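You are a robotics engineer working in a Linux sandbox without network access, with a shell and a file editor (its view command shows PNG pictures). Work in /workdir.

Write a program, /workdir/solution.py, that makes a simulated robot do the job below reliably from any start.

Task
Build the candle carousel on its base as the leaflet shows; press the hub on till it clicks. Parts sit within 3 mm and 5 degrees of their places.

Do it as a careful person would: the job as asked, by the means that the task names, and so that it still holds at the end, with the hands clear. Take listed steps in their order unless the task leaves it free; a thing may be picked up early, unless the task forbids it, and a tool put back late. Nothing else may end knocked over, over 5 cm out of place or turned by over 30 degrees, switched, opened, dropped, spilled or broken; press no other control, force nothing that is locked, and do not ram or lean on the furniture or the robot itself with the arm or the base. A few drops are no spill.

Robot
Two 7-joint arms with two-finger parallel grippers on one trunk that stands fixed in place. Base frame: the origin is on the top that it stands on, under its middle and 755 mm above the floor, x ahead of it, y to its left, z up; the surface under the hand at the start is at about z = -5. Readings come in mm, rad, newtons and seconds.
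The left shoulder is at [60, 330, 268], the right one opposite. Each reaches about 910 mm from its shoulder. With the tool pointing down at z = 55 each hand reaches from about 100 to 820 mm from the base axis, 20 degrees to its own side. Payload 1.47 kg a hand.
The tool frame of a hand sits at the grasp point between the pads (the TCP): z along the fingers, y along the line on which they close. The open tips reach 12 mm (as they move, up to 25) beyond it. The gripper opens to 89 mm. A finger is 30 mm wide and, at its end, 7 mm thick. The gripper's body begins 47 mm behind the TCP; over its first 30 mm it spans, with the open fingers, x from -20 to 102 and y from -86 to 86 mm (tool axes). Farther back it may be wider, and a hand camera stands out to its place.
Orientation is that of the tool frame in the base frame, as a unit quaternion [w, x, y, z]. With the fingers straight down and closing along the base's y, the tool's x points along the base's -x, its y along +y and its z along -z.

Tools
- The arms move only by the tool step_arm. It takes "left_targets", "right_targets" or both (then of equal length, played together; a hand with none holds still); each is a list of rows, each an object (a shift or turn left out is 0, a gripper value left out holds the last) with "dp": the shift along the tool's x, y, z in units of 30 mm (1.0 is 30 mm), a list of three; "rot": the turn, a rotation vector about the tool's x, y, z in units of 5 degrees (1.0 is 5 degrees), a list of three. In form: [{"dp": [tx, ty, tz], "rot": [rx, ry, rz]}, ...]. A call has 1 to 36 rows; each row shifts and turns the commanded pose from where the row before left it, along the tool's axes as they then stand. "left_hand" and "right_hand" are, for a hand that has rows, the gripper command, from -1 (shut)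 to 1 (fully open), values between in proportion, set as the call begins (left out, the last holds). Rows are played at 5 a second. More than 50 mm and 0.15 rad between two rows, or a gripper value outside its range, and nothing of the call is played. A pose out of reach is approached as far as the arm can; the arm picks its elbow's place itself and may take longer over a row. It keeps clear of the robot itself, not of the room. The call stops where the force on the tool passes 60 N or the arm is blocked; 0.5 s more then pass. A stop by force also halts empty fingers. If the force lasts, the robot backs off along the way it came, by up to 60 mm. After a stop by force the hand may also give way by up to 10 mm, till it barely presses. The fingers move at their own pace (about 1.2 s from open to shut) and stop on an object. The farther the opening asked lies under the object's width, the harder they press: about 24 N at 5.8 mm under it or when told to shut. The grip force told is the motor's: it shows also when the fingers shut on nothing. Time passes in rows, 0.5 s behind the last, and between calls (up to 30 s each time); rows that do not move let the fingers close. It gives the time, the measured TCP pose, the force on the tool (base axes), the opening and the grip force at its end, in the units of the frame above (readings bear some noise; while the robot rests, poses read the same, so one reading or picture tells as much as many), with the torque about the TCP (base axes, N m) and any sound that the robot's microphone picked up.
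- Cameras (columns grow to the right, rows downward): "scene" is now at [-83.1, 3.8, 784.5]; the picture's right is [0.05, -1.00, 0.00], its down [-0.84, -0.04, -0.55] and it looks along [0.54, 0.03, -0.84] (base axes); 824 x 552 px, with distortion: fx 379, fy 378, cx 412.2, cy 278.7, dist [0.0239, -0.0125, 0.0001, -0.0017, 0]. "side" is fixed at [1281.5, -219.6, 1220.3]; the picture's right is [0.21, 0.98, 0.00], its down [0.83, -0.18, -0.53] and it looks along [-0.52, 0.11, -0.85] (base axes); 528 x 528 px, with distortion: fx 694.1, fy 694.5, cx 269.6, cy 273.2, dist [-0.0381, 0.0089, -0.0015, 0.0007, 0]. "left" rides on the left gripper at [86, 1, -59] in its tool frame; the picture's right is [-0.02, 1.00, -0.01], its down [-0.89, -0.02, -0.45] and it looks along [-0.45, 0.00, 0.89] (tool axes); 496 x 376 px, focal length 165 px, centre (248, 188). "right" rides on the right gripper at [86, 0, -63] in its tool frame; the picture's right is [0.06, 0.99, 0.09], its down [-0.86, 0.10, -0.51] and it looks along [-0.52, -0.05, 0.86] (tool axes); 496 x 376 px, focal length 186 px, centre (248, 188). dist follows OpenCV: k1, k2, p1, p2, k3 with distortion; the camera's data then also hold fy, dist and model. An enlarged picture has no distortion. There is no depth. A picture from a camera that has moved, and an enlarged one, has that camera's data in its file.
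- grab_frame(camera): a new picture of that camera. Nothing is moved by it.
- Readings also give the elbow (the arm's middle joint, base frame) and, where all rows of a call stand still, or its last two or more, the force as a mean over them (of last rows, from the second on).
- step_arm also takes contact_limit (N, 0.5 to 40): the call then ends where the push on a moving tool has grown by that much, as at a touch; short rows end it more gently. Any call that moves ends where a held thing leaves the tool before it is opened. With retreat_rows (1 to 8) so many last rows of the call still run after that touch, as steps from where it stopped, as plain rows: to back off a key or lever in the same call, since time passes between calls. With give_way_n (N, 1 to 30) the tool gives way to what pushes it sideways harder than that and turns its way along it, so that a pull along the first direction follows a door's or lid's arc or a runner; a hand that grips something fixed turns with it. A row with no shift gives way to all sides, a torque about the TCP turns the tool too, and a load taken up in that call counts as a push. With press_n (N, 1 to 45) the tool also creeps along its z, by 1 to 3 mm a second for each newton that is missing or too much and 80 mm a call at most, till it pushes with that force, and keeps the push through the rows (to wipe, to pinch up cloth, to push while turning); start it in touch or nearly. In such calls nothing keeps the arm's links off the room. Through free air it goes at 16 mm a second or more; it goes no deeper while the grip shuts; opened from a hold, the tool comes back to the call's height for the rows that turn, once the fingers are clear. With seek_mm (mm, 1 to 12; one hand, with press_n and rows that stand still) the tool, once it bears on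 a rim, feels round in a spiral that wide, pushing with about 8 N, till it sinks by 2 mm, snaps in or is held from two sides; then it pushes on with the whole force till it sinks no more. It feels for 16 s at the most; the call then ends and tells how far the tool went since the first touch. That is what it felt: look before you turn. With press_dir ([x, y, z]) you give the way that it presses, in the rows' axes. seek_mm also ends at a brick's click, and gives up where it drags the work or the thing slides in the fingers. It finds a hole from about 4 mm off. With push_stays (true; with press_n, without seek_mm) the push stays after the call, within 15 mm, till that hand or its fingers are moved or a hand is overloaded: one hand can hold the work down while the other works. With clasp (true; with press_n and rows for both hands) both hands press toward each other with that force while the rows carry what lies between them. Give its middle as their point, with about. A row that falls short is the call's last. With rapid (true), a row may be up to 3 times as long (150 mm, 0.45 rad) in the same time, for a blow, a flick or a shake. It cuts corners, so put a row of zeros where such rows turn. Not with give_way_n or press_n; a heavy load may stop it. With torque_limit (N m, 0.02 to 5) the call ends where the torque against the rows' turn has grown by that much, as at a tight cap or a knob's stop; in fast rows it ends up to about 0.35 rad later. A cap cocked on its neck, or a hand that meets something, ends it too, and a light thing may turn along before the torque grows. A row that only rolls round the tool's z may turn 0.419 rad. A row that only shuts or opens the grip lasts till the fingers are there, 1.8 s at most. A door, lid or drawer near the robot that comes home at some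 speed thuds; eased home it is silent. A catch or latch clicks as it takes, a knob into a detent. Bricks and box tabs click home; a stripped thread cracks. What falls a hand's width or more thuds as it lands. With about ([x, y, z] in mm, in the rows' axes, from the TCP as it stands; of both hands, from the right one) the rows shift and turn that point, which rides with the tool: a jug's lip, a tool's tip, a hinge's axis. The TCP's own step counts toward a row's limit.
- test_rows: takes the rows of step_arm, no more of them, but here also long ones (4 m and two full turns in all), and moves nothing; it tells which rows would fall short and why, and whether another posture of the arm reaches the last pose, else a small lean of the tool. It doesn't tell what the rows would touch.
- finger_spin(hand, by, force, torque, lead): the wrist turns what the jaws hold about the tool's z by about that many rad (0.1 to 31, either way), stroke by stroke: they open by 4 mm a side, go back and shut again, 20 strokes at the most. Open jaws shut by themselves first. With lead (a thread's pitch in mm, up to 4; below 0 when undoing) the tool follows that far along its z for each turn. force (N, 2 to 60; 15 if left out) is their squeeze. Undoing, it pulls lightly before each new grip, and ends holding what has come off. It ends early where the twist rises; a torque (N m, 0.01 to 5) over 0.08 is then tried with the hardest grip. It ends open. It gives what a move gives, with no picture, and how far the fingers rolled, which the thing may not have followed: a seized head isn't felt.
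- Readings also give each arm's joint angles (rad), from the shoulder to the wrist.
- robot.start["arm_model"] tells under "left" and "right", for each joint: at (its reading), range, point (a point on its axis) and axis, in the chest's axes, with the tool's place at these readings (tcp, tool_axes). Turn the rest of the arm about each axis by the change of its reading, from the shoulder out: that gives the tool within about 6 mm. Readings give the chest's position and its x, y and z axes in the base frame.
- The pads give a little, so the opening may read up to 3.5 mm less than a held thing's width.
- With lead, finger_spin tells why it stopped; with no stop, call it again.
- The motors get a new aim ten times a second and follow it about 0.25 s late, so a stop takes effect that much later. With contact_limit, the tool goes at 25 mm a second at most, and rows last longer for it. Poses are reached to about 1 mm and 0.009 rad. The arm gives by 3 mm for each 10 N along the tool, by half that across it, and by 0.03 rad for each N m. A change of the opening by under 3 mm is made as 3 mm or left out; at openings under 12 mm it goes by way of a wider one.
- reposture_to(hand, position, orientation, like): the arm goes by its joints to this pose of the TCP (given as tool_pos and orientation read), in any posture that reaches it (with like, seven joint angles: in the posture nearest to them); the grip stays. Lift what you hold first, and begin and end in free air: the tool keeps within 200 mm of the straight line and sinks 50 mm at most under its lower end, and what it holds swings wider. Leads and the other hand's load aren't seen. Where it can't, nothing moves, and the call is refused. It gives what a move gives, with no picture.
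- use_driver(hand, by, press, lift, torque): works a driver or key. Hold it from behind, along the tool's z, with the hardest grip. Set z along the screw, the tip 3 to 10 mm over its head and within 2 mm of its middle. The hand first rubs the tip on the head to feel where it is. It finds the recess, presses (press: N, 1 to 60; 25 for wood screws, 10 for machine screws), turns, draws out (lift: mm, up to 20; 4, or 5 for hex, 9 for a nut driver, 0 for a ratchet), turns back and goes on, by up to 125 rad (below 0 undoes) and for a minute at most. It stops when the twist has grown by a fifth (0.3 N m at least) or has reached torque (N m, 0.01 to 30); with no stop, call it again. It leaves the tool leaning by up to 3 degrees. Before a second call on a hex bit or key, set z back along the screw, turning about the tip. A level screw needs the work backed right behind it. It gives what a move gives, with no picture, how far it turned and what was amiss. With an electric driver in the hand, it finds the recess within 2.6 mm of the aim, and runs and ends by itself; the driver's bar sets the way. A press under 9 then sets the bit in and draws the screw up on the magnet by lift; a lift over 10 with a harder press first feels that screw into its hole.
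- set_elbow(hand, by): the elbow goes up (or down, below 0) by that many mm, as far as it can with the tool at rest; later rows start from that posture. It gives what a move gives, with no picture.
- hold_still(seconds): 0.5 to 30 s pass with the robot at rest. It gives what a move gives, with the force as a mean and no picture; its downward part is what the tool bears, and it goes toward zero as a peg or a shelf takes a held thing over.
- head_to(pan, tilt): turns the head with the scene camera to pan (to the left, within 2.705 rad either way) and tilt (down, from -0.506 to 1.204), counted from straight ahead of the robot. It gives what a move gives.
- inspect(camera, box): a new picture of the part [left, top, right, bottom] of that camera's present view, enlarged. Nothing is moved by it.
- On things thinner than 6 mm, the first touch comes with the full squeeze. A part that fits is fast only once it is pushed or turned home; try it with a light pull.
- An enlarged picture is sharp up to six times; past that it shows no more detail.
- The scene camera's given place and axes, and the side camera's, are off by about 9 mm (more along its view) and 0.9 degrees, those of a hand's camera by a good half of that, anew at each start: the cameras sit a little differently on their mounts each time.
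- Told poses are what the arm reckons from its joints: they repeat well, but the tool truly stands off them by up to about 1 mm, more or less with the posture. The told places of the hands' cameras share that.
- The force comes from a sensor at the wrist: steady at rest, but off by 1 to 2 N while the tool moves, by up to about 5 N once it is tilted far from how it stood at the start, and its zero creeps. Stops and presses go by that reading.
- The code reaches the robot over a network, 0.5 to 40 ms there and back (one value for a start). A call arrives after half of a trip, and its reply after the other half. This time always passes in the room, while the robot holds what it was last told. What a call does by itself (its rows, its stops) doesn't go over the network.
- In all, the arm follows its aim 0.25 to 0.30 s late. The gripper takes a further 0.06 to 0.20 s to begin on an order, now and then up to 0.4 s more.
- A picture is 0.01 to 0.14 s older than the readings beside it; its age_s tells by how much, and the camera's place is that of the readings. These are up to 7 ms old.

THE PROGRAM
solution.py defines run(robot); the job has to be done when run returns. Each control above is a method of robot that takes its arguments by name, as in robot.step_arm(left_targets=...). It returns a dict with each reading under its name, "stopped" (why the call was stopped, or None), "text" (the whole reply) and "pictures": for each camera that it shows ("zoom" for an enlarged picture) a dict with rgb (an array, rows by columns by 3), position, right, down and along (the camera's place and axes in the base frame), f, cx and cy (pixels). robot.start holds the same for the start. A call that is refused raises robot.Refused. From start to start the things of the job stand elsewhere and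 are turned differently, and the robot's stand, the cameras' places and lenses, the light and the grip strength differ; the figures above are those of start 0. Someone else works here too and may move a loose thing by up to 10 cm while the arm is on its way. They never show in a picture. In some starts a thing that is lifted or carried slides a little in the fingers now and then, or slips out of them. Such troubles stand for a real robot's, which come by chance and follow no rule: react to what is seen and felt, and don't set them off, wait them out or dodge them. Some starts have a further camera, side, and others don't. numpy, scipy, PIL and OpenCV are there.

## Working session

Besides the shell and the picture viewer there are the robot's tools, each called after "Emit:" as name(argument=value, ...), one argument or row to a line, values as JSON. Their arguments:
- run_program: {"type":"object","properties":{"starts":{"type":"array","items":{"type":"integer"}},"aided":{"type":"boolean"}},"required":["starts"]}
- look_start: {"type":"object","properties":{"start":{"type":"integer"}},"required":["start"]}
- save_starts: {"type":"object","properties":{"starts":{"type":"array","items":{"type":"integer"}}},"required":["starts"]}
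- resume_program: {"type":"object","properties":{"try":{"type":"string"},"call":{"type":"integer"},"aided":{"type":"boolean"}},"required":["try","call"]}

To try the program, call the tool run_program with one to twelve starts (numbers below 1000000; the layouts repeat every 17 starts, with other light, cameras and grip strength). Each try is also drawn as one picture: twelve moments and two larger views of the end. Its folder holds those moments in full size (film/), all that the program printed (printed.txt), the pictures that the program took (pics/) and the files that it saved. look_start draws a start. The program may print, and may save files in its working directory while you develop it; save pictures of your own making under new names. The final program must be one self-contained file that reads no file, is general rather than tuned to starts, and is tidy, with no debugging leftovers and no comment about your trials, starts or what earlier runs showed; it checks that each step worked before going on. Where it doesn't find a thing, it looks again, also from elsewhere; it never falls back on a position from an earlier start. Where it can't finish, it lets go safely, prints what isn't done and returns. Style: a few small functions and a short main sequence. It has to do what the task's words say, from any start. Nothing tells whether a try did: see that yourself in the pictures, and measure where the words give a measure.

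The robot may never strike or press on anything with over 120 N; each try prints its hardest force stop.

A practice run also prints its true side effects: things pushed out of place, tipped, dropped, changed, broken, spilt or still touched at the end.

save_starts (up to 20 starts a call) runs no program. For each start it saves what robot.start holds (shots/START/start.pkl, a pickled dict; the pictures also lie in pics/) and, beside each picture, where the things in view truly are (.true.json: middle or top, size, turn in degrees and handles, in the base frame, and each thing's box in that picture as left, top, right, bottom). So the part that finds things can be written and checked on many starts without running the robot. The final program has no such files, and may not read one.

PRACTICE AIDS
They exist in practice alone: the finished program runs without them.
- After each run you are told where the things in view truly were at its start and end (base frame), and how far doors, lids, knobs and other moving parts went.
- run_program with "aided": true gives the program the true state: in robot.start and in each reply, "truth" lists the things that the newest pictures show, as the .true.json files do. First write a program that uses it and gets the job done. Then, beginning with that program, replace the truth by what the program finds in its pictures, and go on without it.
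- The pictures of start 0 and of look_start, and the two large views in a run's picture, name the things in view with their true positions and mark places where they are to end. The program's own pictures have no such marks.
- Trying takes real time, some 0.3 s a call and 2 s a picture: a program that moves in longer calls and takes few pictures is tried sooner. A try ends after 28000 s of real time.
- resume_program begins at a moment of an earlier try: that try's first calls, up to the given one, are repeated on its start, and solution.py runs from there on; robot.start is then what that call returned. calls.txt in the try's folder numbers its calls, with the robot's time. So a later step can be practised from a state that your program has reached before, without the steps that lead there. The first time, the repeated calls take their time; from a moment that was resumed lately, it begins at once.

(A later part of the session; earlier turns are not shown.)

```bash
cd /workdir/dev && cat src/d_search.py src/e_arm.py src/f_shop.py
```

```text
# ---------------------------------------------------------------- searching a picture

DIRECTIONS = 16


class Chart:
    """A view from above, with maps of where it shows edges that the known things do not account for."""

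    def __init__(self, views, floor, low, high, known=(), slack=3.0):
        self.floor, self.low, self.high, self.slack = floor, np.array(low, float), np.array(high, float), slack
        self.view = view = from_above(views, floor, self.low, self.high, slack / 2)
        ground = floor_grid(floor, self.low, self.high, 2 * slack)
        points = ground.reshape(-1, 3)
        shown = np.any([source.shows(points) for source in views], 0)
        screens = [thing for thing in known if thing.kind == 'easel']
        for screen in view.blockers + screens:
            shown[shown] = ~screen.hides(view.eye, points[shown])
        self.open = cv2.resize(shown.reshape(ground.shape[:2]).astype(np.uint8), view.size)
        for thing in known:
            if thing not in screens:
                blot_out(self.open, outline_pixels(thing, view, known))
        self.maps = {}

    def edge_maps(self, colour):
        if colour not in self.maps:
            smooth, tensor = self.view.level(BLURS[0])
            suits = likeness(smooth, colour) if colour in COLOURS else None
            layers = []
            for angle in np.arange(DIRECTIONS) * 2 * np.pi / DIRECTIONS:
                step = np.sqrt(np.maximum(tensor @ np.float32([np.cos(2 * angle), np.sin(2 * angle)]), 0))
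                sides = [cv2.warpAffine(suits, np.c_[np.eye(2), [way * np.cos(angle), way * np.sin(angle)]],
                                        self.view.size) for way in (1.6, -1.6) if suits is not None]
                near = cv2.dilate(edge_value(step, *sides) * self.open, np.ones((3, 3), np.uint8))
                layers.append(np.pad(cv2.blur(near, (3, 3))[1:-1, 1:-1] * 255, 1).astype(np.uint8))
            self.maps[colour] = np.array(layers)
        return self.maps[colour]

    def scores(self, kind, rest, xs, ys):
        """How well the outline of the kind, lying so, meets the edges at each grid point."""
        view, rest = self.view, shift(z=self.floor) @ rest
        eye = place_points(inv(shift(xs.mean(), ys.mean()) @ rest), view.eye)
        points, outward, colours = rough_outline(kind, *np.round(6 * unit(eye - SHAPES[kind].middle)))
        points, outward = place_points(rest, points), outward @ rest[:3, :3].T
        scale = view.focal / np.maximum(view.eye[2] - points[:, 2:], 20)
        columns = view.centre[0] + scale * (points[:, :1] + xs - view.eye[0])
        rows = view.centre[1] - scale * (points[:, 1:2] + ys - view.eye[1])
        columns, rows = (np.clip(a + 0.5, 0, n - 1).astype(np.int32) for a, n in zip((columns, rows), view.size))
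        layer = np.round(np.arctan2(-outward[:, 1], outward[:, 0]) * DIRECTIONS / 2 / np.pi).astype(np.int32)
        rows = (layer[:, None] % DIRECTIONS * view.size[1] + rows) * view.size[0]
        total = sum(self.edge_maps(colour).take(rows[colours == colour, None, :] + columns[colours == colour, :, None])
                    .sum(0, np.uint16) for colour in set(colours))
        return total / (255 * len(points))

    def search(self, kind, count, centre, reach, anyhow=False):
        """The likeliest poses of the kind within reach of the centre; no more than four at any one place."""
        step, found, chosen = self.slack, [], []
        side = min(50 * step, (self.view.eye[2] - self.floor) / 3)
        for x, y in itertools.product(*(np.arange(a, b, side) for a, b in zip(self.low, self.high))):
            if norm(centre[:2] - (x + side / 2, y + side / 2)) > reach + 0.7 * side:
                continue
            xs, ys = x + np.arange(0, side, step), y + np.arange(0, side, step)
            for ways in rest_poses(kind, self.slack, anyhow):
                scores = np.array([self.scores(kind, way, xs, ys) for way in ways])
                best = scores.max(0)
                for i, j in zip(*np.nonzero((best == cv2.dilate(best, np.ones((9, 9)))) & (best > 0.2))):
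                    found.append((best[i, j], shift(xs[i], ys[j], self.floor) @ ways[scores[:, i, j].argmax()]))
        for _, pose in sorted(found, key=lambda item: -item[0])[:10 * count]:
            thing = Thing(kind, pose)
            if len(chosen) < count and sum(norm(thing.middle - other.middle) < 6 * step for other in chosen) < 4:
                chosen.append(thing)
        return chosen


def outline_pixels(thing, view, others):
    return view.project(Match(thing, view, 1, others).points).round().astype(int)


def blot_out(mask, pixels):
    for pixel in pixels:
        cv2.circle(mask, pixel.tolist(), 2, 0, -1)


@functools.cache
def rough_outline(kind, *direction):
    shape = SHAPES[kind]
    eye = shape.middle + unit(np.array(direction) + 0.01) * (500 + shape.radius)
    outline = shape.outline(eye, shape.radius / 40)
    chosen = np.linspace(0, len(outline[0]) - 1, 48).astype(int)
    return [values[chosen] for values in outline]


def resting(kind, pitch, roll):
    """The pose of the kind lying so on the level z = 0, with its middle over the origin."""
    shape, rest = SHAPES[kind], turn('y', pitch) @ turn('x', roll)
    x, y, _ = place_points(rest, shape.middle)
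    return shift(-x, -y, -place_points(rest, shape.corners)[:, 2].min()) @ rest


@functools.cache
def rest_poses(kind, slack, anyhow):
    """For each way the kind lies as a rule, or can lean anyhow, its poses all round."""
    ways = RESTS.get(kind, [(0, 0)]) + PROPPED.get(kind, [])
    if anyhow:
        ways = itertools.product(*((range(-60, 61, 20), range(-60, 91, 30)) if kind in ('vane', 'beam')
                                   else (range(0, 181, 18), [0])))
    step = min(30, np.degrees(3 * slack / SHAPES[kind].radius))
    return [[turn('z', yaw) @ resting(kind, pitch, roll)
             for yaw in np.arange(0, (360 if pitch % 180 or roll else PERIODS.get(kind, 360)) + 0.1, step)]
            for pitch, roll in ways]


def settle(thing, views, others, reach=5):
    """Fits a thing that rests on something. Only a vane leans freely; the rest mostly stand or lie."""
    lean = 12 if thing.kind == 'vane' else 9 if tilt_of(thing.pose) > 4 else 1 if thing.kind in PARTS else 0
    fit([thing], views, leeway((reach, reach, 0.8 * reach), (lean, lean, 15)), reach, others)
    if PERIODS.get(thing.kind) == 0:
        axis = thing.pose[:3, 2]
        thing.pose = pose_of(thing.pose[:3, 3]) @ turn('z', heading(axis)) @ turn('y', tilt_of(thing.pose))
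    thing.score = agreement(thing, views, others)
    return thing.score


def pick_out(candidates, view, others, least):
    """The candidates that the view bears out; no edge counts for two things."""
    unclaimed, chosen = np.ones(view.rgb.shape[:2], np.uint8), []
    for thing in others:
        if thing.kind in PARTS:
            blot_out(unclaimed, outline_pixels(thing, view, others))
    for thing in sorted(candidates, key=lambda candidate: -settle(candidate, [view], others)):
        if thing.score > least:
            pixels = outline_pixels(thing, view, others)
            thing.score *= unclaimed[tuple(pixels.T[::-1])].mean()
            if thing.score > least:
                chosen.append(thing)
                blot_out(unclaimed, pixels)
    return chosen


# ---------------------------------------------------------------- the robot

OPEN = 89
PARKED = np.array([0.7, -0.3, -0.5, 0.9, 0.0, 1.2, 0.0])
LONGEST_LEG = np.array([0.9, 0.9, 1.2, 1.0, 1.6, 1.6, 3.0])
# The links as (link, from, to, radius), measured from the shoulder with all joints at zero.
LINKS = [(0, (0, 0, 0), (0, -28, 0), 48), (1, (0, 0, 0), (0, 72, 0), 48), (1, (0, 72, 40), (0, 65, 115), 54),
         (1, (0, 65, 115), (0, 0, 150), 49), (2, (0, 0, 150), (0, 0, 215), 46), (2, (0, 0, 215), (52, 0, 293), 48),
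         (3, (52, -65, 293), (52, 65, 293), 48), (3, (15, 0, 340), (-25, 0, 430), 75),
         (4, (-25, 0, 430), (-25, 0, 520), 46), (4, (-25, 0, 520), (-25, -55, 590), 42),
         (5, (-25, -55, 635), (-25, 30, 635), 46), (5, (-25, 0, 635), (-101, 0, 625), 46),
         (5, (-101, 0, 625), (-101, 0, 690), 44)]
# The gripper's body and camera as (from, to, radius) in the tool frame.
BODY = [((-7, -40, -60), (-7, 40, -60), 15), ((16, -40, -60), (16, 40, -60), 15), ((3, -27, -82), (3, 27, -82), 30),
        ((2, -18, -112), (2, 18, -112), 35), ((0, -10, -148), (0, 10, -148), 41),
        ((-45, -6, -95), (-45, 6, -95), 18), ((-45, -6, -112), (-45, 6, -112), 18),
        ((-40, 0, -168), (-42, 0, -168), 17), ((93, 0, -80), (93, 0, -84), 23), ((40, 0, -125), (90, 0, -100), 15)]


def finger_tip(gap):
    """How far the finger tips reach beyond the TCP."""
    return np.sqrt(55 ** 2 - (gap / 2 - 8.2) ** 2) - 29.4


@functools.cache
def gripper_balls(gap):
    tip, inner = finger_tip(gap), gap / 2
    joint, knuckle = (0, inner + 12, tip - 46), (0, 53 + 0.36 * gap, -38 - 0.3 * gap)
    finger = [((-12, inner + 3.5, tip - back), (12, inner + 3.5, tip - back), 3.5) for back in (3.5, 9, 17, 26, 36)]
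    finger += [((0, inner + 6, tip - 15), joint, 8), (joint, knuckle, 10), (knuckle, (0, 40, -80), 11)]
    balls = np.vstack([string_of_balls(*row, 1.2) for row in finger])
    return np.vstack([balls, balls * (1, -1, 1, 1), *(string_of_balls(*row) for row in BODY)])


class Camera:
    """Where a camera sits on what carries it; how that differs from what is told, and how far the carrier is off."""

    def __init__(self, name, picture, carrier=STILL):
        self.name, self.whole, self.mount, self.bias = name, view_of(picture), STILL, np.zeros(3)
        self.offset, self.gains = inv(carrier) @ self.whole.pose, colour_gains(picture['rgb'])
        self.whole.rgb = self.balanced(self.whole.rgb)

    def balanced(self, rgb):
        return np.minimum(rgb * self.gains + 0.5, 255).astype(np.uint8)

    def box_round(self, carrier, point, radius):
        """The part of the picture that shows so much round the point."""
        view = self.whole
        view.pose = carrier @ self.offset @ self.mount
        depth = max((point - view.eye) @ view.pose[:3, 2], 1)
        half = view.size * np.clip(radius * view.focal / depth / view.size[1], 1 / 12, 1 / 2)
        centre = np.clip(view.project(point), half, view.size - half)
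        return np.r_[centre - half, centre + half].round().astype(int).tolist()


class Arm:
    """One arm: its geometry, its latest readings and what it holds."""

    def __init__(self, robot, side):
        start, model = robot.start, robot.start['arm_model'][side]
        chest = pose_of(start['chest position'], np.transpose(start['chest axes']))
        self.robot, self.side = robot, side
        self.load, self.grip, self.hold, self.clicked, self.bumps = None, None, None, False, 0
        self.pivots, self.axes = place_points(chest, model['point']), unit(model['axis'] @ chest[:3, :3].T)
        self.at, self.limits = np.array(model['at']), np.transpose(model['range'])
        self.tool = chest @ pose_of(model['tcp'], np.transpose(model['tool_axes']))
        self.screws = np.zeros((7, 4, 4))
        self.screws[:, :3, :3] = np.cross(np.eye(3), self.axes[:, None])
        self.screws[:, :3, 3] = np.cross(self.pivots, self.axes)
        straight = inv(self.frames(np.zeros(7))) @ pose_of(self.shoulder)
        strings = [(link, string_of_balls(*place_points(straight[link], [a, b]), r)) for link, a, b, r in LINKS]
        self.link_of = np.concatenate([[link] * len(balls) for link, balls in strings])
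        self.link_balls = np.vstack([balls for _, balls in strings])
        self.neighbour = Thing('parked arm', pose_of(self.shoulder * (1, -1, 1)))
        self.camera = Camera(side, start['pictures'][side], self.told_pose(start))
        self.note(start)

    @property
    def shoulder(self):
        return self.pivots[0]

    @property
    def parked(self):
        return abs(self.joints - PARKED)[:4].max() < 0.25

    def frames(self, joints):
        """How each link has moved from where the model has it."""
        angles = (joints - self.at)[..., None, None]
        steps = STILL + np.sin(angles) * self.screws + (1 - np.cos(angles)) * (self.screws @ self.screws)
        return np.stack(list(itertools.accumulate(np.moveaxis(steps, -3, 0), np.matmul)), -3)

    def tool_at(self, joints):
        return self.frames(joints)[..., 6, :, :] @ self.tool

    def links_at(self, joints):
        frames = self.frames(joints)[..., self.link_of, :, :]
        return place_points(frames, self.link_balls[:, None, :3])[..., 0, :], self.link_balls[:, 3]

    def hand_at(self, poses, gap=None):
        balls = gripper_balls(round(self.gap if gap is None else gap))
        return place_points(poses, balls[:, :3]), balls[:, 3]

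    def balls(self):
        return Balls(*map(np.concatenate, zip(self.links_at(self.joints), self.hand_at(self.pose))))

    def first_guess(self, poses, swing):
        """Rough joint angles for tool poses, with the elbow swung out by so much."""
        wrists = place_points(poses, [(0, 0, -200)])[:, 0] - self.shoulder
        joints = np.tile([0, 0.3, swing, 1.6, 0, 1.3, 0], (len(poses), 1))
        joints[:, 0] = np.arctan2(wrists[:, 1], wrists[:, 0]) * self.axes[0, 2] - 0.7 * swing
        relative = inv(self.tool_at(joints)) @ poses
        roll = np.arctan2(relative[:, 1, 0] - relative[:, 0, 1], relative[:, 0, 0] + relative[:, 1, 1])
        joints[:, 6] = roll * (self.axes[6] @ self.tool[:3, 2])
        return joints

    def solve(self, poses, joints):
        """Joint angles for tool poses, found from the given ones, and which of them reach."""
        joints, busy = joints.copy(), np.ones(len(poses), bool)
        for _ in range(16):
            if not busy.any():
                break
            frames = self.frames(joints[busy])
            tools = frames[:, 6] @ self.tool
            axes = (frames[..., :3, :3] @ self.axes[..., None])[..., 0]
            levers = tools[:, None, :3, 3] - place_points(frames, self.pivots[:, None])[..., 0, :]
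            slopes = np.dstack([np.cross(axes, levers) / 300, axes])
            slopes[:, 2] = 0
            error = np.c_[(poses[busy] - tools)[:, :3, 3] / 300, rotation_vector(poses[busy] @ inv(tools))]
            step = (slopes @ np.linalg.solve(slopes.swapaxes(1, 2) @ slopes + 1e-3 * np.eye(6), error[..., None]))
            joints[busy] += (step / np.maximum(1, 1.5 * abs(step).max(1, keepdims=True)))[..., 0]
            busy[busy] = abs(error).max(1) > 0.005
        within = ((joints > self.limits[0] + 0.08) & (joints < self.limits[1] - 0.08)).all(1)
        return joints, ~busy & within & (joints[:, 3] > 0.6) & (abs(joints[:, 4]) < 2.2)

    def told_pose(self, reply):
        w, x, y, z = reply[f'{self.side}_orientation']
        return pose_of(reply[f'{self.side}_tool_pos'], Rotation.from_quat([x, y, z, w]).as_matrix())

    def note(self, reply):
        """Takes in the readings of a reply; returns why the call was stopped, if it was."""
        self.pose = pose_of(self.camera.bias) @ self.told_pose(reply)
        self.joints = np.array(reply[f'{self.side}_joint angles'])
        self.gap, self.squeeze = reply[f'{self.side}_finger_gap'], reply[f'{self.side}_grasp_force']
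        self.clicked |= any(sound in reply.get('text', '').partition('heard')[2] for sound in ('snap', 'click'))
        if self.load:
            self.load.pose = self.pose @ inv(self.hold)
        if 'blocked' in (reply.get('stopped') or ''):
            self.bumps += 1
            raise Setback(f'the {self.side} arm has met something')
        return reply.get('stopped')

    def step(self, rows, **options):
        return self.note(self.robot.step_arm(**{f'{self.side}_targets': rows}, **options))

    def rest(self):
        self.note(self.robot.hold_still(seconds=0.5))

    def set_gap(self, gap):
        self.step([{}], **{f'{self.side}_hand': float(np.clip(2 * gap / OPEN - 1, -1, 1))})

    def glide(self, target, pace=20.0, **options):
        """Moves the tool straight to the target, pace mm a row; returns why it stopped short, if it did."""
        way, swing = (target - self.pose)[:3, 3], rotation_vector(inv(self.pose) @ target)
        count = int(np.ceil(max(norm(way) / pace, norm(swing) / 0.08, 1)))
        axes = self.pose[:3, :3] @ Rotation.from_rotvec(np.outer(np.arange(count) / count, swing)).as_matrix()
        rows = [{'dp': dp.tolist(), 'rot': (np.degrees(swing) / count / 5).tolist()} for dp in way @ axes / count / 30]
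        stops = (self.step(rows[some], **options) for some in batches(rows, 36))
        return next(filter(None, stops), None)

    def reposture(self, pose, joints):
        x, y, z, w = Rotation.from_matrix(pose[:3, :3]).as_quat().tolist()
        return self.note(self.robot.reposture_to(hand=self.side, position=(pose[:3, 3] - self.camera.bias).tolist(),
                                                 orientation=[w, x, y, z], like=joints.tolist()))

    def swing(self, joints, target=None):
        """Turns the joints evenly to these angles, leg by leg, and ends exactly at the target."""
        legs = int(np.ceil(max(1, *abs(joints - self.joints) / LONGEST_LEG)))
        path = np.linspace(self.joints, joints, 5 * legs + 1)[1:]
        poses = self.tool_at(path)
        if target is not None:
            poses[-1] = target
        for angles, leg in zip(path[4::5], np.split(poses, legs)):
            try:
                stopped = self.reposture(leg[-1], angles)
            except self.robot.Refused:
                stopped = next(filter(None, map(self.glide, leg)), None)
            if stopped or distance(self.pose, leg[-1]) > 8:
                raise Setback(stopped or f'the {self.side} arm has not got where it should')


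# ---------------------------------------------------------------- moving clear of things

FAR = 40.0
# How much more room is left while the cameras are not yet set right.
WARY = 20.0
SWINGS = 0.0, -0.6, 0.6, -1.1


class Shop:
    """The robot and what it knows of its surroundings."""

    def __init__(self, robot):
        self.robot, self.arms = robot, [Arm(robot, side) for side in ('right', 'left')]
        self.things, self.built, self.uneven, self.head = [], [], [], None
        self.floor, self.wary, self.dice = 7.0, WARY, np.random.default_rng(0)

    def whim(self, part):
        """A cost by chance, so that what has failed with a part is not tried in just the same way again."""
        return self.dice.uniform(0, 1.5 * np.clip(part.failures - 1, 0, 3))

    def the(self, kind):
        return next(thing for thing in self.things if thing.kind == kind and (kind not in PARTS or thing in self.built))

    def loose(self, kind):
        return [thing for thing in self.things if thing.kind == kind and thing not in self.built]

    def besides(self, *things):
        return [thing for thing in self.things if thing not in things]

    def arms_by_distance(self, thing):
        return sorted(self.arms, key=lambda arm: norm(arm.shoulder - thing.middle))

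    def off_mat(self, point):
        """How far beside the mat the point is."""
        mat = self.the('mat')
        return norm(np.maximum(abs(mat.local(point)) - mat.shape.corners.max(0), 0)[:2])

    def floor_at(self, point):
        return self.floor - MAT_THICKNESS * (self.off_mat(point) > 0)

    def gaps(self, centres, radii, things):
        """For each cluster of balls, how far it stays from the table, from the trunk and from each thing."""
        lows = centres[..., 2] - radii
        columns = [lows.min(1) - (self.floor - MAT_THICKNESS)]
        for thing in [Thing('trunk', STILL), *things]:
            top = place_points(thing.pose, thing.shape.corners)[:, 2].max()
            rows, balls = np.nonzero(lows < top + FAR)
            close = norm(centres[rows, balls] - thing.middle, axis=1) - radii[balls] < thing.shape.radius + FAR / 2
            rows, balls, column = rows[close], balls[close], np.full(len(centres), FAR)
            for part in batches(rows, 4000):
                gaps = thing.shape.gaps(thing.local(centres[rows[part], balls[part]])) - radii[balls[part]]
                np.minimum.at(column, rows[part], gaps)
            columns.append(column)
        return np.array(columns).T


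def crowding(gaps, least, fade):
    """What it costs to come so near to things; endless where a gap is under the least."""
    return np.where(gaps.min(1) < least, np.inf, 3 * np.exp(-gaps / fade).sum(1))


def cut_off(shop, arm, joints):
    """For each posture: would the bulge of the shoulder have to pass through the easel to get there?"""
    sweep = np.c_[np.linspace(-2, 2, 41), np.tile(PARKED[1:], (41, 1))]
    tight = sweep[shop.gaps(*arm.links_at(sweep), [shop.the('easel')])[:, -1] < 3, 0]
    return ((joints[:, :1] - tight) * (PARKED[0] - tight) < 0).any(1)


def strain(shop, arm, joints, reached):
    """What each posture costs for being near a limit, stretched out, close to something or cut off."""
    cost, ok = np.full(len(joints), np.inf), joints[reached]
    tall = [arm.neighbour, *(thing for thing in shop.besides(arm.load) if thing.kind not in ('mat', 'holder'))]
    limits = np.c_[0.6 - ok[:, 3], ok[:, 3] - 3, -abs(ok[:, 5]), 1.5 * (abs(ok[:, 6]) - 3)]
    margin = shop.wary / 2 + 5 * min(arm.bumps, 3)
    cost[reached] = (2.5 * crowding(shop.gaps(*arm.links_at(ok), tall) - margin, -margin, 8)
                     + 3 * np.exp(limits / 0.15).sum(1) + 0.5 * abs(ok[:, 2]) + 50 * cut_off(shop, arm, ok))
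    return cost


def postures(shop, arm, poses):
    """The easiest joint angles for each tool pose, and their cost."""
    joints, cost = np.zeros((len(poses), 7)), np.full(len(poses), np.inf)
    for swing in SWINGS:
        rows = np.flatnonzero(cost > 0.5 * abs(swing) + 0.2)
        if len(rows):
            found, reached = arm.solve(poses[rows], arm.first_guess(poses[rows], swing))
            costs = strain(shop, arm, found, reached)
            better = costs < cost[rows]
            joints[rows[better]], cost[rows[better]] = found[better], costs[better]
    return joints, cost


def gaps_along(shop, arm, path, swell=0.0):
    """For each posture, how far the arm stays from the table and from each thing, with hand and load so much bigger."""
    tools = arm.tool_at(path)
    clusters = [arm.links_at(path), arm.hand_at(tools)]
    if arm.load:
        skin = arm.load.shape.skin
        clusters.append((place_points(tools @ inv(arm.hold), skin), np.full(len(skin), 1.0)))
    centres, radii = zip(*clusters)
    return shop.gaps(np.hstack(centres), np.r_[radii[0], np.concatenate(radii[1:]) + swell],
                     [arm.neighbour, *shop.besides(arm.load)])


def leg_cost(shop, arm, start, end, usual):
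    """The cost of turning the joints evenly, and how much nearer than usual that comes to a thing."""
    path = np.linspace(start, end, 5 + int(norm((end - start) * (55, 55, 30, 40, 12, 20, 8))))
    gaps = gaps_along(shop, arm, path)[1:]
    steps = norm(np.diff(arm.tool_at(path)[:, :3, 3], axis=0), axis=1) + 1
    squeeze = (np.minimum(usual, FAR / 2) - gaps).max()
    cost = steps @ np.exp(-np.maximum(gaps, 0) / 9).sum(1) / 4 + steps.sum() / 150 + max(0, squeeze)
    return (np.inf if (gaps < np.minimum(usual - 3, 2)).any() else cost), squeeze


def postures_near(arm, joints):
    """Postures to go by: with the hand straight up, tipped back or swung at the shoulder, and with the arm raised."""
    tools = np.array([shift(z=rise) for rise in (50, 110, 180)]) @ arm.tool_at(joints)
    raised, reached = arm.solve(tools, np.tile(joints, (len(tools), 1)))
    at_shoulder = np.pad([(0, -0.2), (0, -0.55), (0.25, -0.2), (-0.25, -0.2)], ((0, 0), (0, 5)))
    return [*raised[reached], *(joints + at_shoulder), np.r_[joints[0], -0.2, joints[2], 1.4, joints[4:]]]


def leg_ends(shop, arm, start, end):
    """Postures that divide a way into legs. The hand strays on a long leg, so near things they are short."""
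    length, middle = (abs(end - start) / LONGEST_LEG).max(), (start + end) / 2
    if length < 0.2 or length < 1 and gaps_along(shop, arm, np.linspace(start, end, 13), 100 * length).min() > 0:
        return [end]
    return leg_ends(shop, arm, start, middle) + leg_ends(shop, arm, middle, end)


def travel(shop, arm, joints, target=None):
    """Takes the arm to a posture, by way of higher ones where things are near."""
    if joints is not PARKED:
        park(shop, *(other for other in shop.arms if other is not arm))
    usual = gaps_along(shop, arm, np.array([arm.joints, joints])).min(0)
    stops = [arm.joints, joints]
    leg = functools.cache(lambda a, b: leg_cost(shop, arm, stops[a], stops[b], usual))
    routes = [(0, 1)]
    if leg(0, 1)[1] > 1:
        firsts, lasts = (postures_near(arm, stop) for stop in stops)
        stops += firsts + lasts
        ways = [()] + [(index,) for index in range(2, len(stops))]
        routes = [(0, *a, *b, 1) for a in ways[:1 + len(firsts)] for b in [(), *ways[1 + len(firsts):]]]
    costs = [sum(1 + leg(*pair)[0] for pair in itertools.pairwise(route)) for route in routes]
    if not np.isfinite(min(costs)):
        raise Setback(f'there is no clear way for the {arm.side} arm')
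    for a, b in itertools.pairwise(routes[np.argmin(costs)]):
        for end in leg_ends(shop, arm, stops[a], stops[b]):
            arm.swing(end, target if end is joints else None)


def park(shop, *arms):
    for arm in arms:
        if not arm.parked:
            travel(shop, arm, PARKED)
```

```bash
cd /workdir/dev && cat src/g_find.py
```

```text
# ---------------------------------------------------------------- finding things

TABLE = np.array([0.0, -900.0]), np.array([950.0, 650.0])
BORNE_OUT = 0.54


def picture(shop, camera, box):
    zoom = shop.robot.inspect(camera=camera.name, box=box)['pictures']['zoom']
    view = view_of(zoom, [arm.balls() for arm in shop.arms])
    view.pose, view.rgb = pose_of(camera.bias) @ view.pose @ camera.mount, camera.balanced(view.rgb)
    return view


def hand_picture(shop, arm, point, radius):
    arm.rest()
    return picture(shop, arm.camera, arm.camera.box_round(arm.pose, point, radius))


def head_picture(shop, point, radius):
    return picture(shop, shop.head, shop.head.box_round(STILL, point, radius))


def head_tiles(shop, margin=170):
    """Enlarged pictures from the head that cover the mat and so much of the table round it."""
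    park(shop, *shop.arms)
    mat, whole = shop.the('mat'), shop.head.whole
    border = mat.shape.corners + np.sign(mat.shape.corners) * (margin, margin, 0)
    pixels = np.clip(whole.project(place_points(mat.pose, border)), 0, whole.size)
    low, high, size = pixels.min(0), pixels.max(0), whole.size // 3
    counts = np.ceil((high - low) / (size - 6)).astype(int)
    starts = [np.linspace(a, max(a, b), n).astype(int) for a, b, n in zip(low, high - size, counts)]
    return [picture(shop, shop.head, np.r_[corner, corner + size].tolist()) for corner in itertools.product(*starts)]


def look(shop, arm, thing, radius, reach=250, earlier=(), roll_weight=0.0, steep=(15, 35, 50)):
    """A picture by the hand camera, from a side that shows the thing well and differs from the earlier ones."""
    sides = np.array([pose_of(thing.middle) @ turn('z', round_) @ turn('y', off) @ shift(z=reach) @ turn('x', 180)
                      for off in steep for round_ in range(0, 360, 30)])
    skin = place_points(thing.pose, thing.shape.skin)
    screens = [other for other in shop.besides(thing) if other.kind not in ('mat', 'holder')]
    costs = np.array([8 * np.any([other.hides(side[:3, 3], skin) for other in screens], 0).mean()
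                      + sum(max(0, 55 - degrees_between(side[:3, 2], thing.middle - view.eye)) / 8 for view in earlier)
                      for side in sides])
    cameras = (sides[:, None] @ np.array([turn('z', roll) for roll in range(0, 360, 45)])).reshape(-1, 4, 4)
    tools = cameras @ inv(arm.camera.offset)
    joints, strains = postures(shop, arm, tools)
    costs = np.repeat(costs, 8) + strains + abs(joints - arm.joints) @ (0.5, 0.5, 0.3, 0.3, 0.3, 0.3, 0.25)
    for view in earlier:
        costs += roll_weight * np.maximum(0, 2 - norm(rotation_vector(inv(view.pose) @ cameras), axis=1))
    rows = np.flatnonzero(np.isfinite(costs))
    costs[rows] += 3 * crowding(shop.gaps(*arm.hand_at(tools[rows], OPEN), shop.things) - shop.wary, 18, 10)
    best = costs.argmin()
    if not np.isfinite(costs[best]):
        raise Setback(f'the {arm.side} hand cannot get a look at the {thing.kind}')
    travel(shop, arm, joints[best], tools[best])
    if arm.gap < OPEN - 5 and not arm.load:
        arm.set_gap(OPEN)
    return hand_picture(shop, arm, thing.middle, radius)


def find_mat(views, floor):
    above = from_above(views, floor, *TABLE, 3.0)
    mask = (likeness(above.level(1.5)[0], 'mat') > 0.8).astype(np.uint8)
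    count, labels, sizes, _ = cv2.connectedComponentsWithStats(cv2.morphologyEx(mask, cv2.MORPH_OPEN, np.ones((3, 3))))
    if count < 2:
        raise Setback('the mat is not to be seen')
    areas = np.r_[0, sizes[1:, cv2.CC_STAT_AREA]]
    points = floor_grid(floor, *TABLE, 3.0)[areas[labels] > 0.15 * areas.max()]
    (x, y), (length, width), angle = cv2.minAreaRect(points[:, :2].astype(np.float32))
    if length < width:
        length, width, angle = width, length, angle + 90
    shape = Shape(('mat', box(-length / 2, length / 2, -width / 2, width / 2, -MAT_THICKNESS, 0)))
    return Thing('mat', shift(x, y, floor) @ turn('z', angle), shape)


def find_large(shop, kind, views, floor):
    """The base on the mat, or the easel that stands beside it or has fallen over, in the head's pictures."""
    screens = [thing for thing in shop.things if thing.kind == 'easel']
    chart = Chart(views, floor, *TABLE, screens, slack=6.0)
    candidates = [thing for thing in chart.search(kind, 60, shop.the('mat').middle, 550)
                  if tilt_of(thing.pose) > 45 or (shop.off_mat(thing.middle) > 50) == (kind == 'easel')][:10]
    for thing in candidates:
        lean = tilt_of(thing.pose) / 40 + shop.wary / 20
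        fit([thing], views, leeway((12, 12, min(1 + 12 * lean, 12)), (lean, lean, 12)), 12, screens)
        thing.score = agreement(thing, views, screens, 2)
        for view in views:
            view.levels.clear()
    if not any(thing.score > 0.45 for thing in candidates):
        raise Setback(f'the {kind} is not to be seen')
    return max(candidates, key=lambda thing: thing.score)


def find_easel(shop, tiles):
    whole = picture(shop, shop.head, [0, 0, *shop.head.whole.size.tolist()])
    return find_large(shop, 'easel', [whole, *tiles], shop.floor - MAT_THICKNESS)


def find_base(shop, tiles):
    found = find_large(shop, 'base', tiles, shop.floor)
    return found.copy(pose_of(found.pose[:3, 3]) @ turn('z', heading(found.pose[:, 0])))


def spot_parts(shop, views, wanted, centre, reach, least, anyhow=False):
    """Parts of the wanted kinds that pictures from one place show besides the known things, the likeliest first."""
    low, high = centre[:2] - reach - 100, centre[:2] + reach + 100
    low, high = np.maximum(low, TABLE[0] - 50), np.minimum(high, TABLE[1] + 50)
    known = [thing for thing in shop.things if thing.kind != 'mat']
    chart = Chart(views, shop.floor, low, high, known)
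    candidates = [thing for kind, count in wanted.items() if count > 0
                  for thing in chart.search(kind, 6 + 4 * count, centre, reach, anyhow)]
    del chart
    spotted = pick_out(candidates, from_above(views, shop.floor, low, high, 0.75), known, least)
    return sorted(spotted, key=lambda thing: shop.off_mat(thing.middle) / 2000 - thing.score)


def take_stock(shop, views):
    """Notes the parts that the head sees: first the plain ones, then those partly hidden if they stand upright."""
    for least, most_tilt in (0.67, 180), (0.57, 180), (0.36, 8):
        wanted = {kind: count - sum(thing.kind == kind for thing in shop.things) for kind, count in PARTS.items()}
        if not any(wanted.values()):
            break
        for thing in spot_parts(shop, views, wanted, shop.the('mat').middle, 500, least):
            if wanted[thing.kind] > 0 and tilt_of(thing.pose) <= most_tilt:
                wanted[thing.kind] -= 1
                shop.things.append(thing)


def find_bumps(shop, views):
    """Where nothing should be put down: the grey holders on the mat, and the trestles under the beam."""
    mat, level = shop.the('mat'), shop.floor + 12
    rgb, ground = from_above(views, level, *TABLE, 3.0).rgb, floor_grid(level, *TABLE, 3.0)
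    grey = likeness(rgb, 'grey') - likeness(rgb, 'mat') > 0.5
    grey &= (abs(mat.local(ground)) < mat.shape.corners.max(0) - 25)[..., :2].all(2)
    for thing in shop.besides(mat):
        grey[grey] = ~thing.shape.crossed(thing.local(views[0].eye), thing.local(ground[grey]), 1.1).any(1)
    blobs = cv2.morphologyEx(grey.astype(np.uint8), cv2.MORPH_OPEN, np.ones((3, 3)))
    count, labels = cv2.connectedComponents(blobs)
    feet = [ground[labels == label].mean(0) - (0, 0, 12) for label in range(1, count)]
    return [*(Thing('bump', pose_of(foot, mat.pose[:3, :3])) for foot in feet),
            *(Thing('trestles', beam.pose) for beam in shop.loose('beam'))]


def is_new(shop, thing):
    return all(norm(other.middle - thing.middle) > 0.4 * thing.shape.radius + 6
               for other in shop.things if other.kind == thing.kind)


def find_peg(shop, vane, views):
    """The vane or its like upside down. Only the peg tells them apart, and one that points down may be hidden."""
    def likelihood(way):
        pegless, tip = Thing('pegless vane', way.pose), place_points(way.pose, (0, 0, -14))
        evidence = support([way], views, shop.things, 1) - support([pegless], views, shop.things, 1)
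        return (max(evidence, 0) + 3 if tilt_of(way.pose) < 70 else evidence) - 6 * (tip[2] < shop.floor_at(tip) - 5)

    return max(vane, vane.copy(vane.pose @ stem_roll(180)), key=likelihood)


def find_holes(shop, part, views):
    """The round part, turned about its axis so that its holes are where they are seen."""
    ways = [part.copy(part.pose @ turn('z', angle)) for angle in range(0, PERIODS.get(part.kind, 360), 6)]
    return max(ways, key=lambda way: support([way.holes()], views, [part, *shop.things], 2.5))


def locate(shop, guess, views, anyhow=False):
    """The pose near the guess that the close views bear out best: lying as usual, or anyhow and at any height."""
    middle, candidates = guess.middle, [guess.copy()]
    levels = np.arange(shop.floor - MAT_THICKNESS, max(shop.floor + 46, middle[2]), 14)
    for view, level in itertools.product(views, levels if anyhow else [shop.floor_at(middle)]):
        chart = Chart([view], level, middle[:2] - 220, middle[:2] + 220)
        candidates += chart.search(guess.kind, 6, middle, 25, anyhow)
    best = max(candidates, key=lambda thing: settle(thing, views, shop.things, 9) * is_new(shop, thing))
    variants = [best.copy(best.pose @ stem_roll(roll)) for roll in ((0, 180, -25, 25) if best.kind == 'vane' else (0,))]
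    best = max(variants, key=lambda thing: settle(thing, views, shop.things, 4))
    if best.kind in ('vane', 'turntable', 'hub'):
        best = (find_peg if best.kind == 'vane' else find_holes)(shop, best, views)
        settle(best, views, shop.things, 2)
    return best


def refit_neighbours(shop, part, views):
    """Corrects the things near the part from the same close views, and adds the holders that they show."""
    charts = [Chart([view], shop.floor, part.middle[:2] - 220, part.middle[:2] + 220) for view in views]
    holders = [Thing('holder', bump.pose) for bump in shop.uneven if bump.kind == 'bump']
    holders += [holder for chart in charts for holder in chart.search('holder', 3, part.middle, 60)]
    for thing in [*shop.besides(part, shop.the('base'), shop.the('easel'), *shop.built), *holders]:
        if thing.kind == 'mat':
            fit([thing], views, leeway((6, 6, 0), 0), 8, shop.things)
        elif any(view.shows(thing.middle) for view in views):
            moved = thing.copy()
            if settle(moved, views, shop.besides(thing), 8) > 0.48:
                thing.pose = moved.pose
                if thing in holders and is_new(shop, thing):
                    shop.things.append(thing)


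def study(shop, guess):
    """Looks closely at a supposed part from two sides; returns it with those views if it is there."""
    if guess not in shop.things:
        shop.things.append(guess)
    arm, views = shop.arms_by_distance(guess)[0], []
    for _ in range(2):
        views.append(look(shop, arm, guess, max(75, guess.shape.radius + 30), earlier=views))
    shop.things.remove(guess)
    part = locate(shop, guess, views)
    if part.score < 0.7:
        leaning = locate(shop, guess, views, anyhow=True)
        part = leaning if leaning.score > max(part.score, BORNE_OUT) + 0.05 else part
    if part.score < BORNE_OUT or not is_new(shop, part):
        return None, views
    part.failures = guess.failures
    shop.things.append(part)
    refit_neighbours(shop, part, views)
    return part, views


def sweep_points(shop):
    """Places all over the mat and the table round it; first those near the mat that are hidden from the head."""
    def promise(point):
        patch = floor_grid(point[2], point - 80, point + 80, 20).reshape(-1, 3)
        hidden = np.any([thing.hides(shop.head.whole.eye, patch) for thing in shop.besides(mat)], 0)
        return hidden.mean() - shop.off_mat(point) / 250

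    mat = shop.the('mat')
    points = place_points(mat.pose, [(x, y, 0) for y in range(-400, 401, 200) for x in range(-500, 501, 200)])
    points = [point for point in points if point[0] > 100 and min(norm(a.shoulder - point) for a in shop.arms) < 850]
    return sorted(points, key=promise, reverse=True)


def guesses(shop, kind):
    """Where a part of the kind may be: as known, as the head now sees it, and as the hands see it."""
    base, mat = shop.the('base'), shop.the('mat')
    shop.things = shop.besides(*(part for part in shop.loose(kind) if part.failures > 1 and part.score < 0.6))
    yield from sorted(shop.loose(kind), key=lambda t: (t.failures, tilt_of(t.pose) > 8, distance(t.pose, base.pose)))
    tiles = head_tiles(shop, 400)
    for reach, anyhow in (650, False), (450, True):
        yield from spot_parts(shop, tiles, {kind: 15}, mat.middle, reach, 0.35, anyhow)[:2]
    for point in sweep_points(shop):
        place = Thing('holder', pose_of(point))
        try:
            view = look(shop, shop.arms_by_distance(place)[0], place, 170, reach=380)
        except Setback:
            continue
        yield from spot_parts(shop, [view], {kind: 4}, point, 170, 0.48)[:1]


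def find_part(shop, kind):
    for guess in guesses(shop, kind):
        try:
            part, views = study(shop, guess)
        except Setback:
            shop.things = shop.besides(guess)
            continue
        if part:
            return part, views
    raise Hopeless(f'no loose {kind} is to be seen')


def rough_fit(thing, views, errors):
    """The best of several fits that set out from all round the supposed pose."""
    tries = [thing.copy(pose_of(2 * errors[:3] * way) @ thing.pose) for way in BEVELS[::2]]
    for one in tries:
        fit([one], views, errors, 25)
    return max(tries, key=lambda one: agreement(one, views, reach=5)).pose


def calibrate(shop, arm, errors):
    """Finds how the hand camera truly sits, from several views of the base; returns where this hand has the base."""
    base, views = shop.the('base'), []
    for reach in 330, 260, 190, 260, 190, 330:
        try:
            views.append(look(shop, arm, base, 125, reach, views, roll_weight=1.5))
        except Setback:
            continue
        if len(views) == 2:
            base.pose = rough_fit(base, views, errors)
    mount = STILL
    for reach in 22, 8, 3:
        mount = mount @ fit([base], views, errors, reach, shop.things, mount_errors=leeway((5, 5, 9), 0.7))
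        if agreement(base.holes(), views, shop.things, 3) < 0.5:
            base.pose = find_holes(shop, base, views).pose
    if len(views) < 3 or min(agreement(base, [view], shop.things, 2) for view in views) < 0.45:
        raise Setback(f'the {arm.side} camera does not show the base where it should be')
    arm.camera.mount = arm.camera.mount @ mount
    return base.pose[:3, 3]


def calibrate_hands(shop):
    """Sets both hand cameras right, and makes the arms agree on where the base is."""
    base = shop.the('base')
    near, far = shop.arms_by_distance(base)
    places = calibrate(shop, near, leeway(15, (0, 0, 3))), calibrate(shop, far, leeway(1, (0, 0, 0.3)))
    if norm(np.subtract(*places)) > 4:
        raise Setback('the hands do not agree on where the base is')
    base.pose = pose_of(np.mean(places, 0), base.pose[:3, :3])
    for arm, place in zip((near, far), places):
        arm.camera.bias += base.pose[:3, 3] - place
    shop.floor = base.pose[2, 3]


def aim_head(shop, things, view, errors, reach):
    """Corrects the head camera so that the things, whose places are known, appear where they are."""
    shop.head.mount = shop.head.mount @ fit(things, [view], leeway(0, 0), reach, shop.things, mount_errors=errors)


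def calibrate_head(shop, seen):
    """Sets the head camera right, which has seen the base at that pose."""
    base = shop.the('base')
    park(shop, *shop.arms)
    view = head_picture(shop, place_points(seen, base.shape.middle), 130)
    rays = unit(place_points(inv(view.pose), [seen[:3, 3], base.pose[:3, 3]]))
    shop.head.mount = twist(np.r_[0, 0, 0, np.cross(*rays)])
    view.pose = view.pose @ shop.head.mount
    aim_head(shop, [base], view, leeway((7, 7, 12), 0.9), 8)


def find_bench(shop):
    """Finds the mat, the base and the easel as the head sees them; returns its pictures."""
    height, width, _ = shop.robot.start['pictures']['scene']['rgb'].shape
    shop.head = Camera('scene', shop.robot.inspect(camera='scene', box=[0, 0, width, height])['pictures']['zoom'])
    shop.things, shop.wary = [find_mat([shop.head.whole], shop.floor)], WARY
    tiles = head_tiles(shop)
    shop.things.append(find_easel(shop, tiles))
    shop.things.append(find_base(shop, tiles))
    return tiles


def take_bearings(shop):
    """Finds what stands on the table, sets the cameras right by the base, and then notes the parts afresh."""
    tiles = find_bench(shop)
    take_stock(shop, tiles)
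    seen = shop.the('base').pose
    calibrate_hands(shop)
    calibrate_head(shop, seen)
    for tile in tiles:
        tile.pose = tile.pose @ shop.head.mount
    shop.things, shop.wary = [find_mat(tiles, shop.floor), shop.the('base')], 0.0
    shop.things.append(find_easel(shop, tiles))
    take_stock(shop, tiles)
    shop.uneven = find_bumps(shop, tiles)


def survey(shop):
    """Takes the bearings, with the head turned otherwise if that fails."""
    for arm in shop.arms:
        arm.swing(PARKED)
    for pan, tilt in (-0.1, 1.05), (0.05, 1.0), (-0.3, 1.1), (0.2, 1.15):
        try:
            park(shop, *shop.arms)
            shop.robot.head_to(pan=pan, tilt=tilt)
            return take_bearings(shop)
        except Setback as setback:
            print(f'Setback: {setback}.')
    raise Hopeless('the work place cannot be made out')
```

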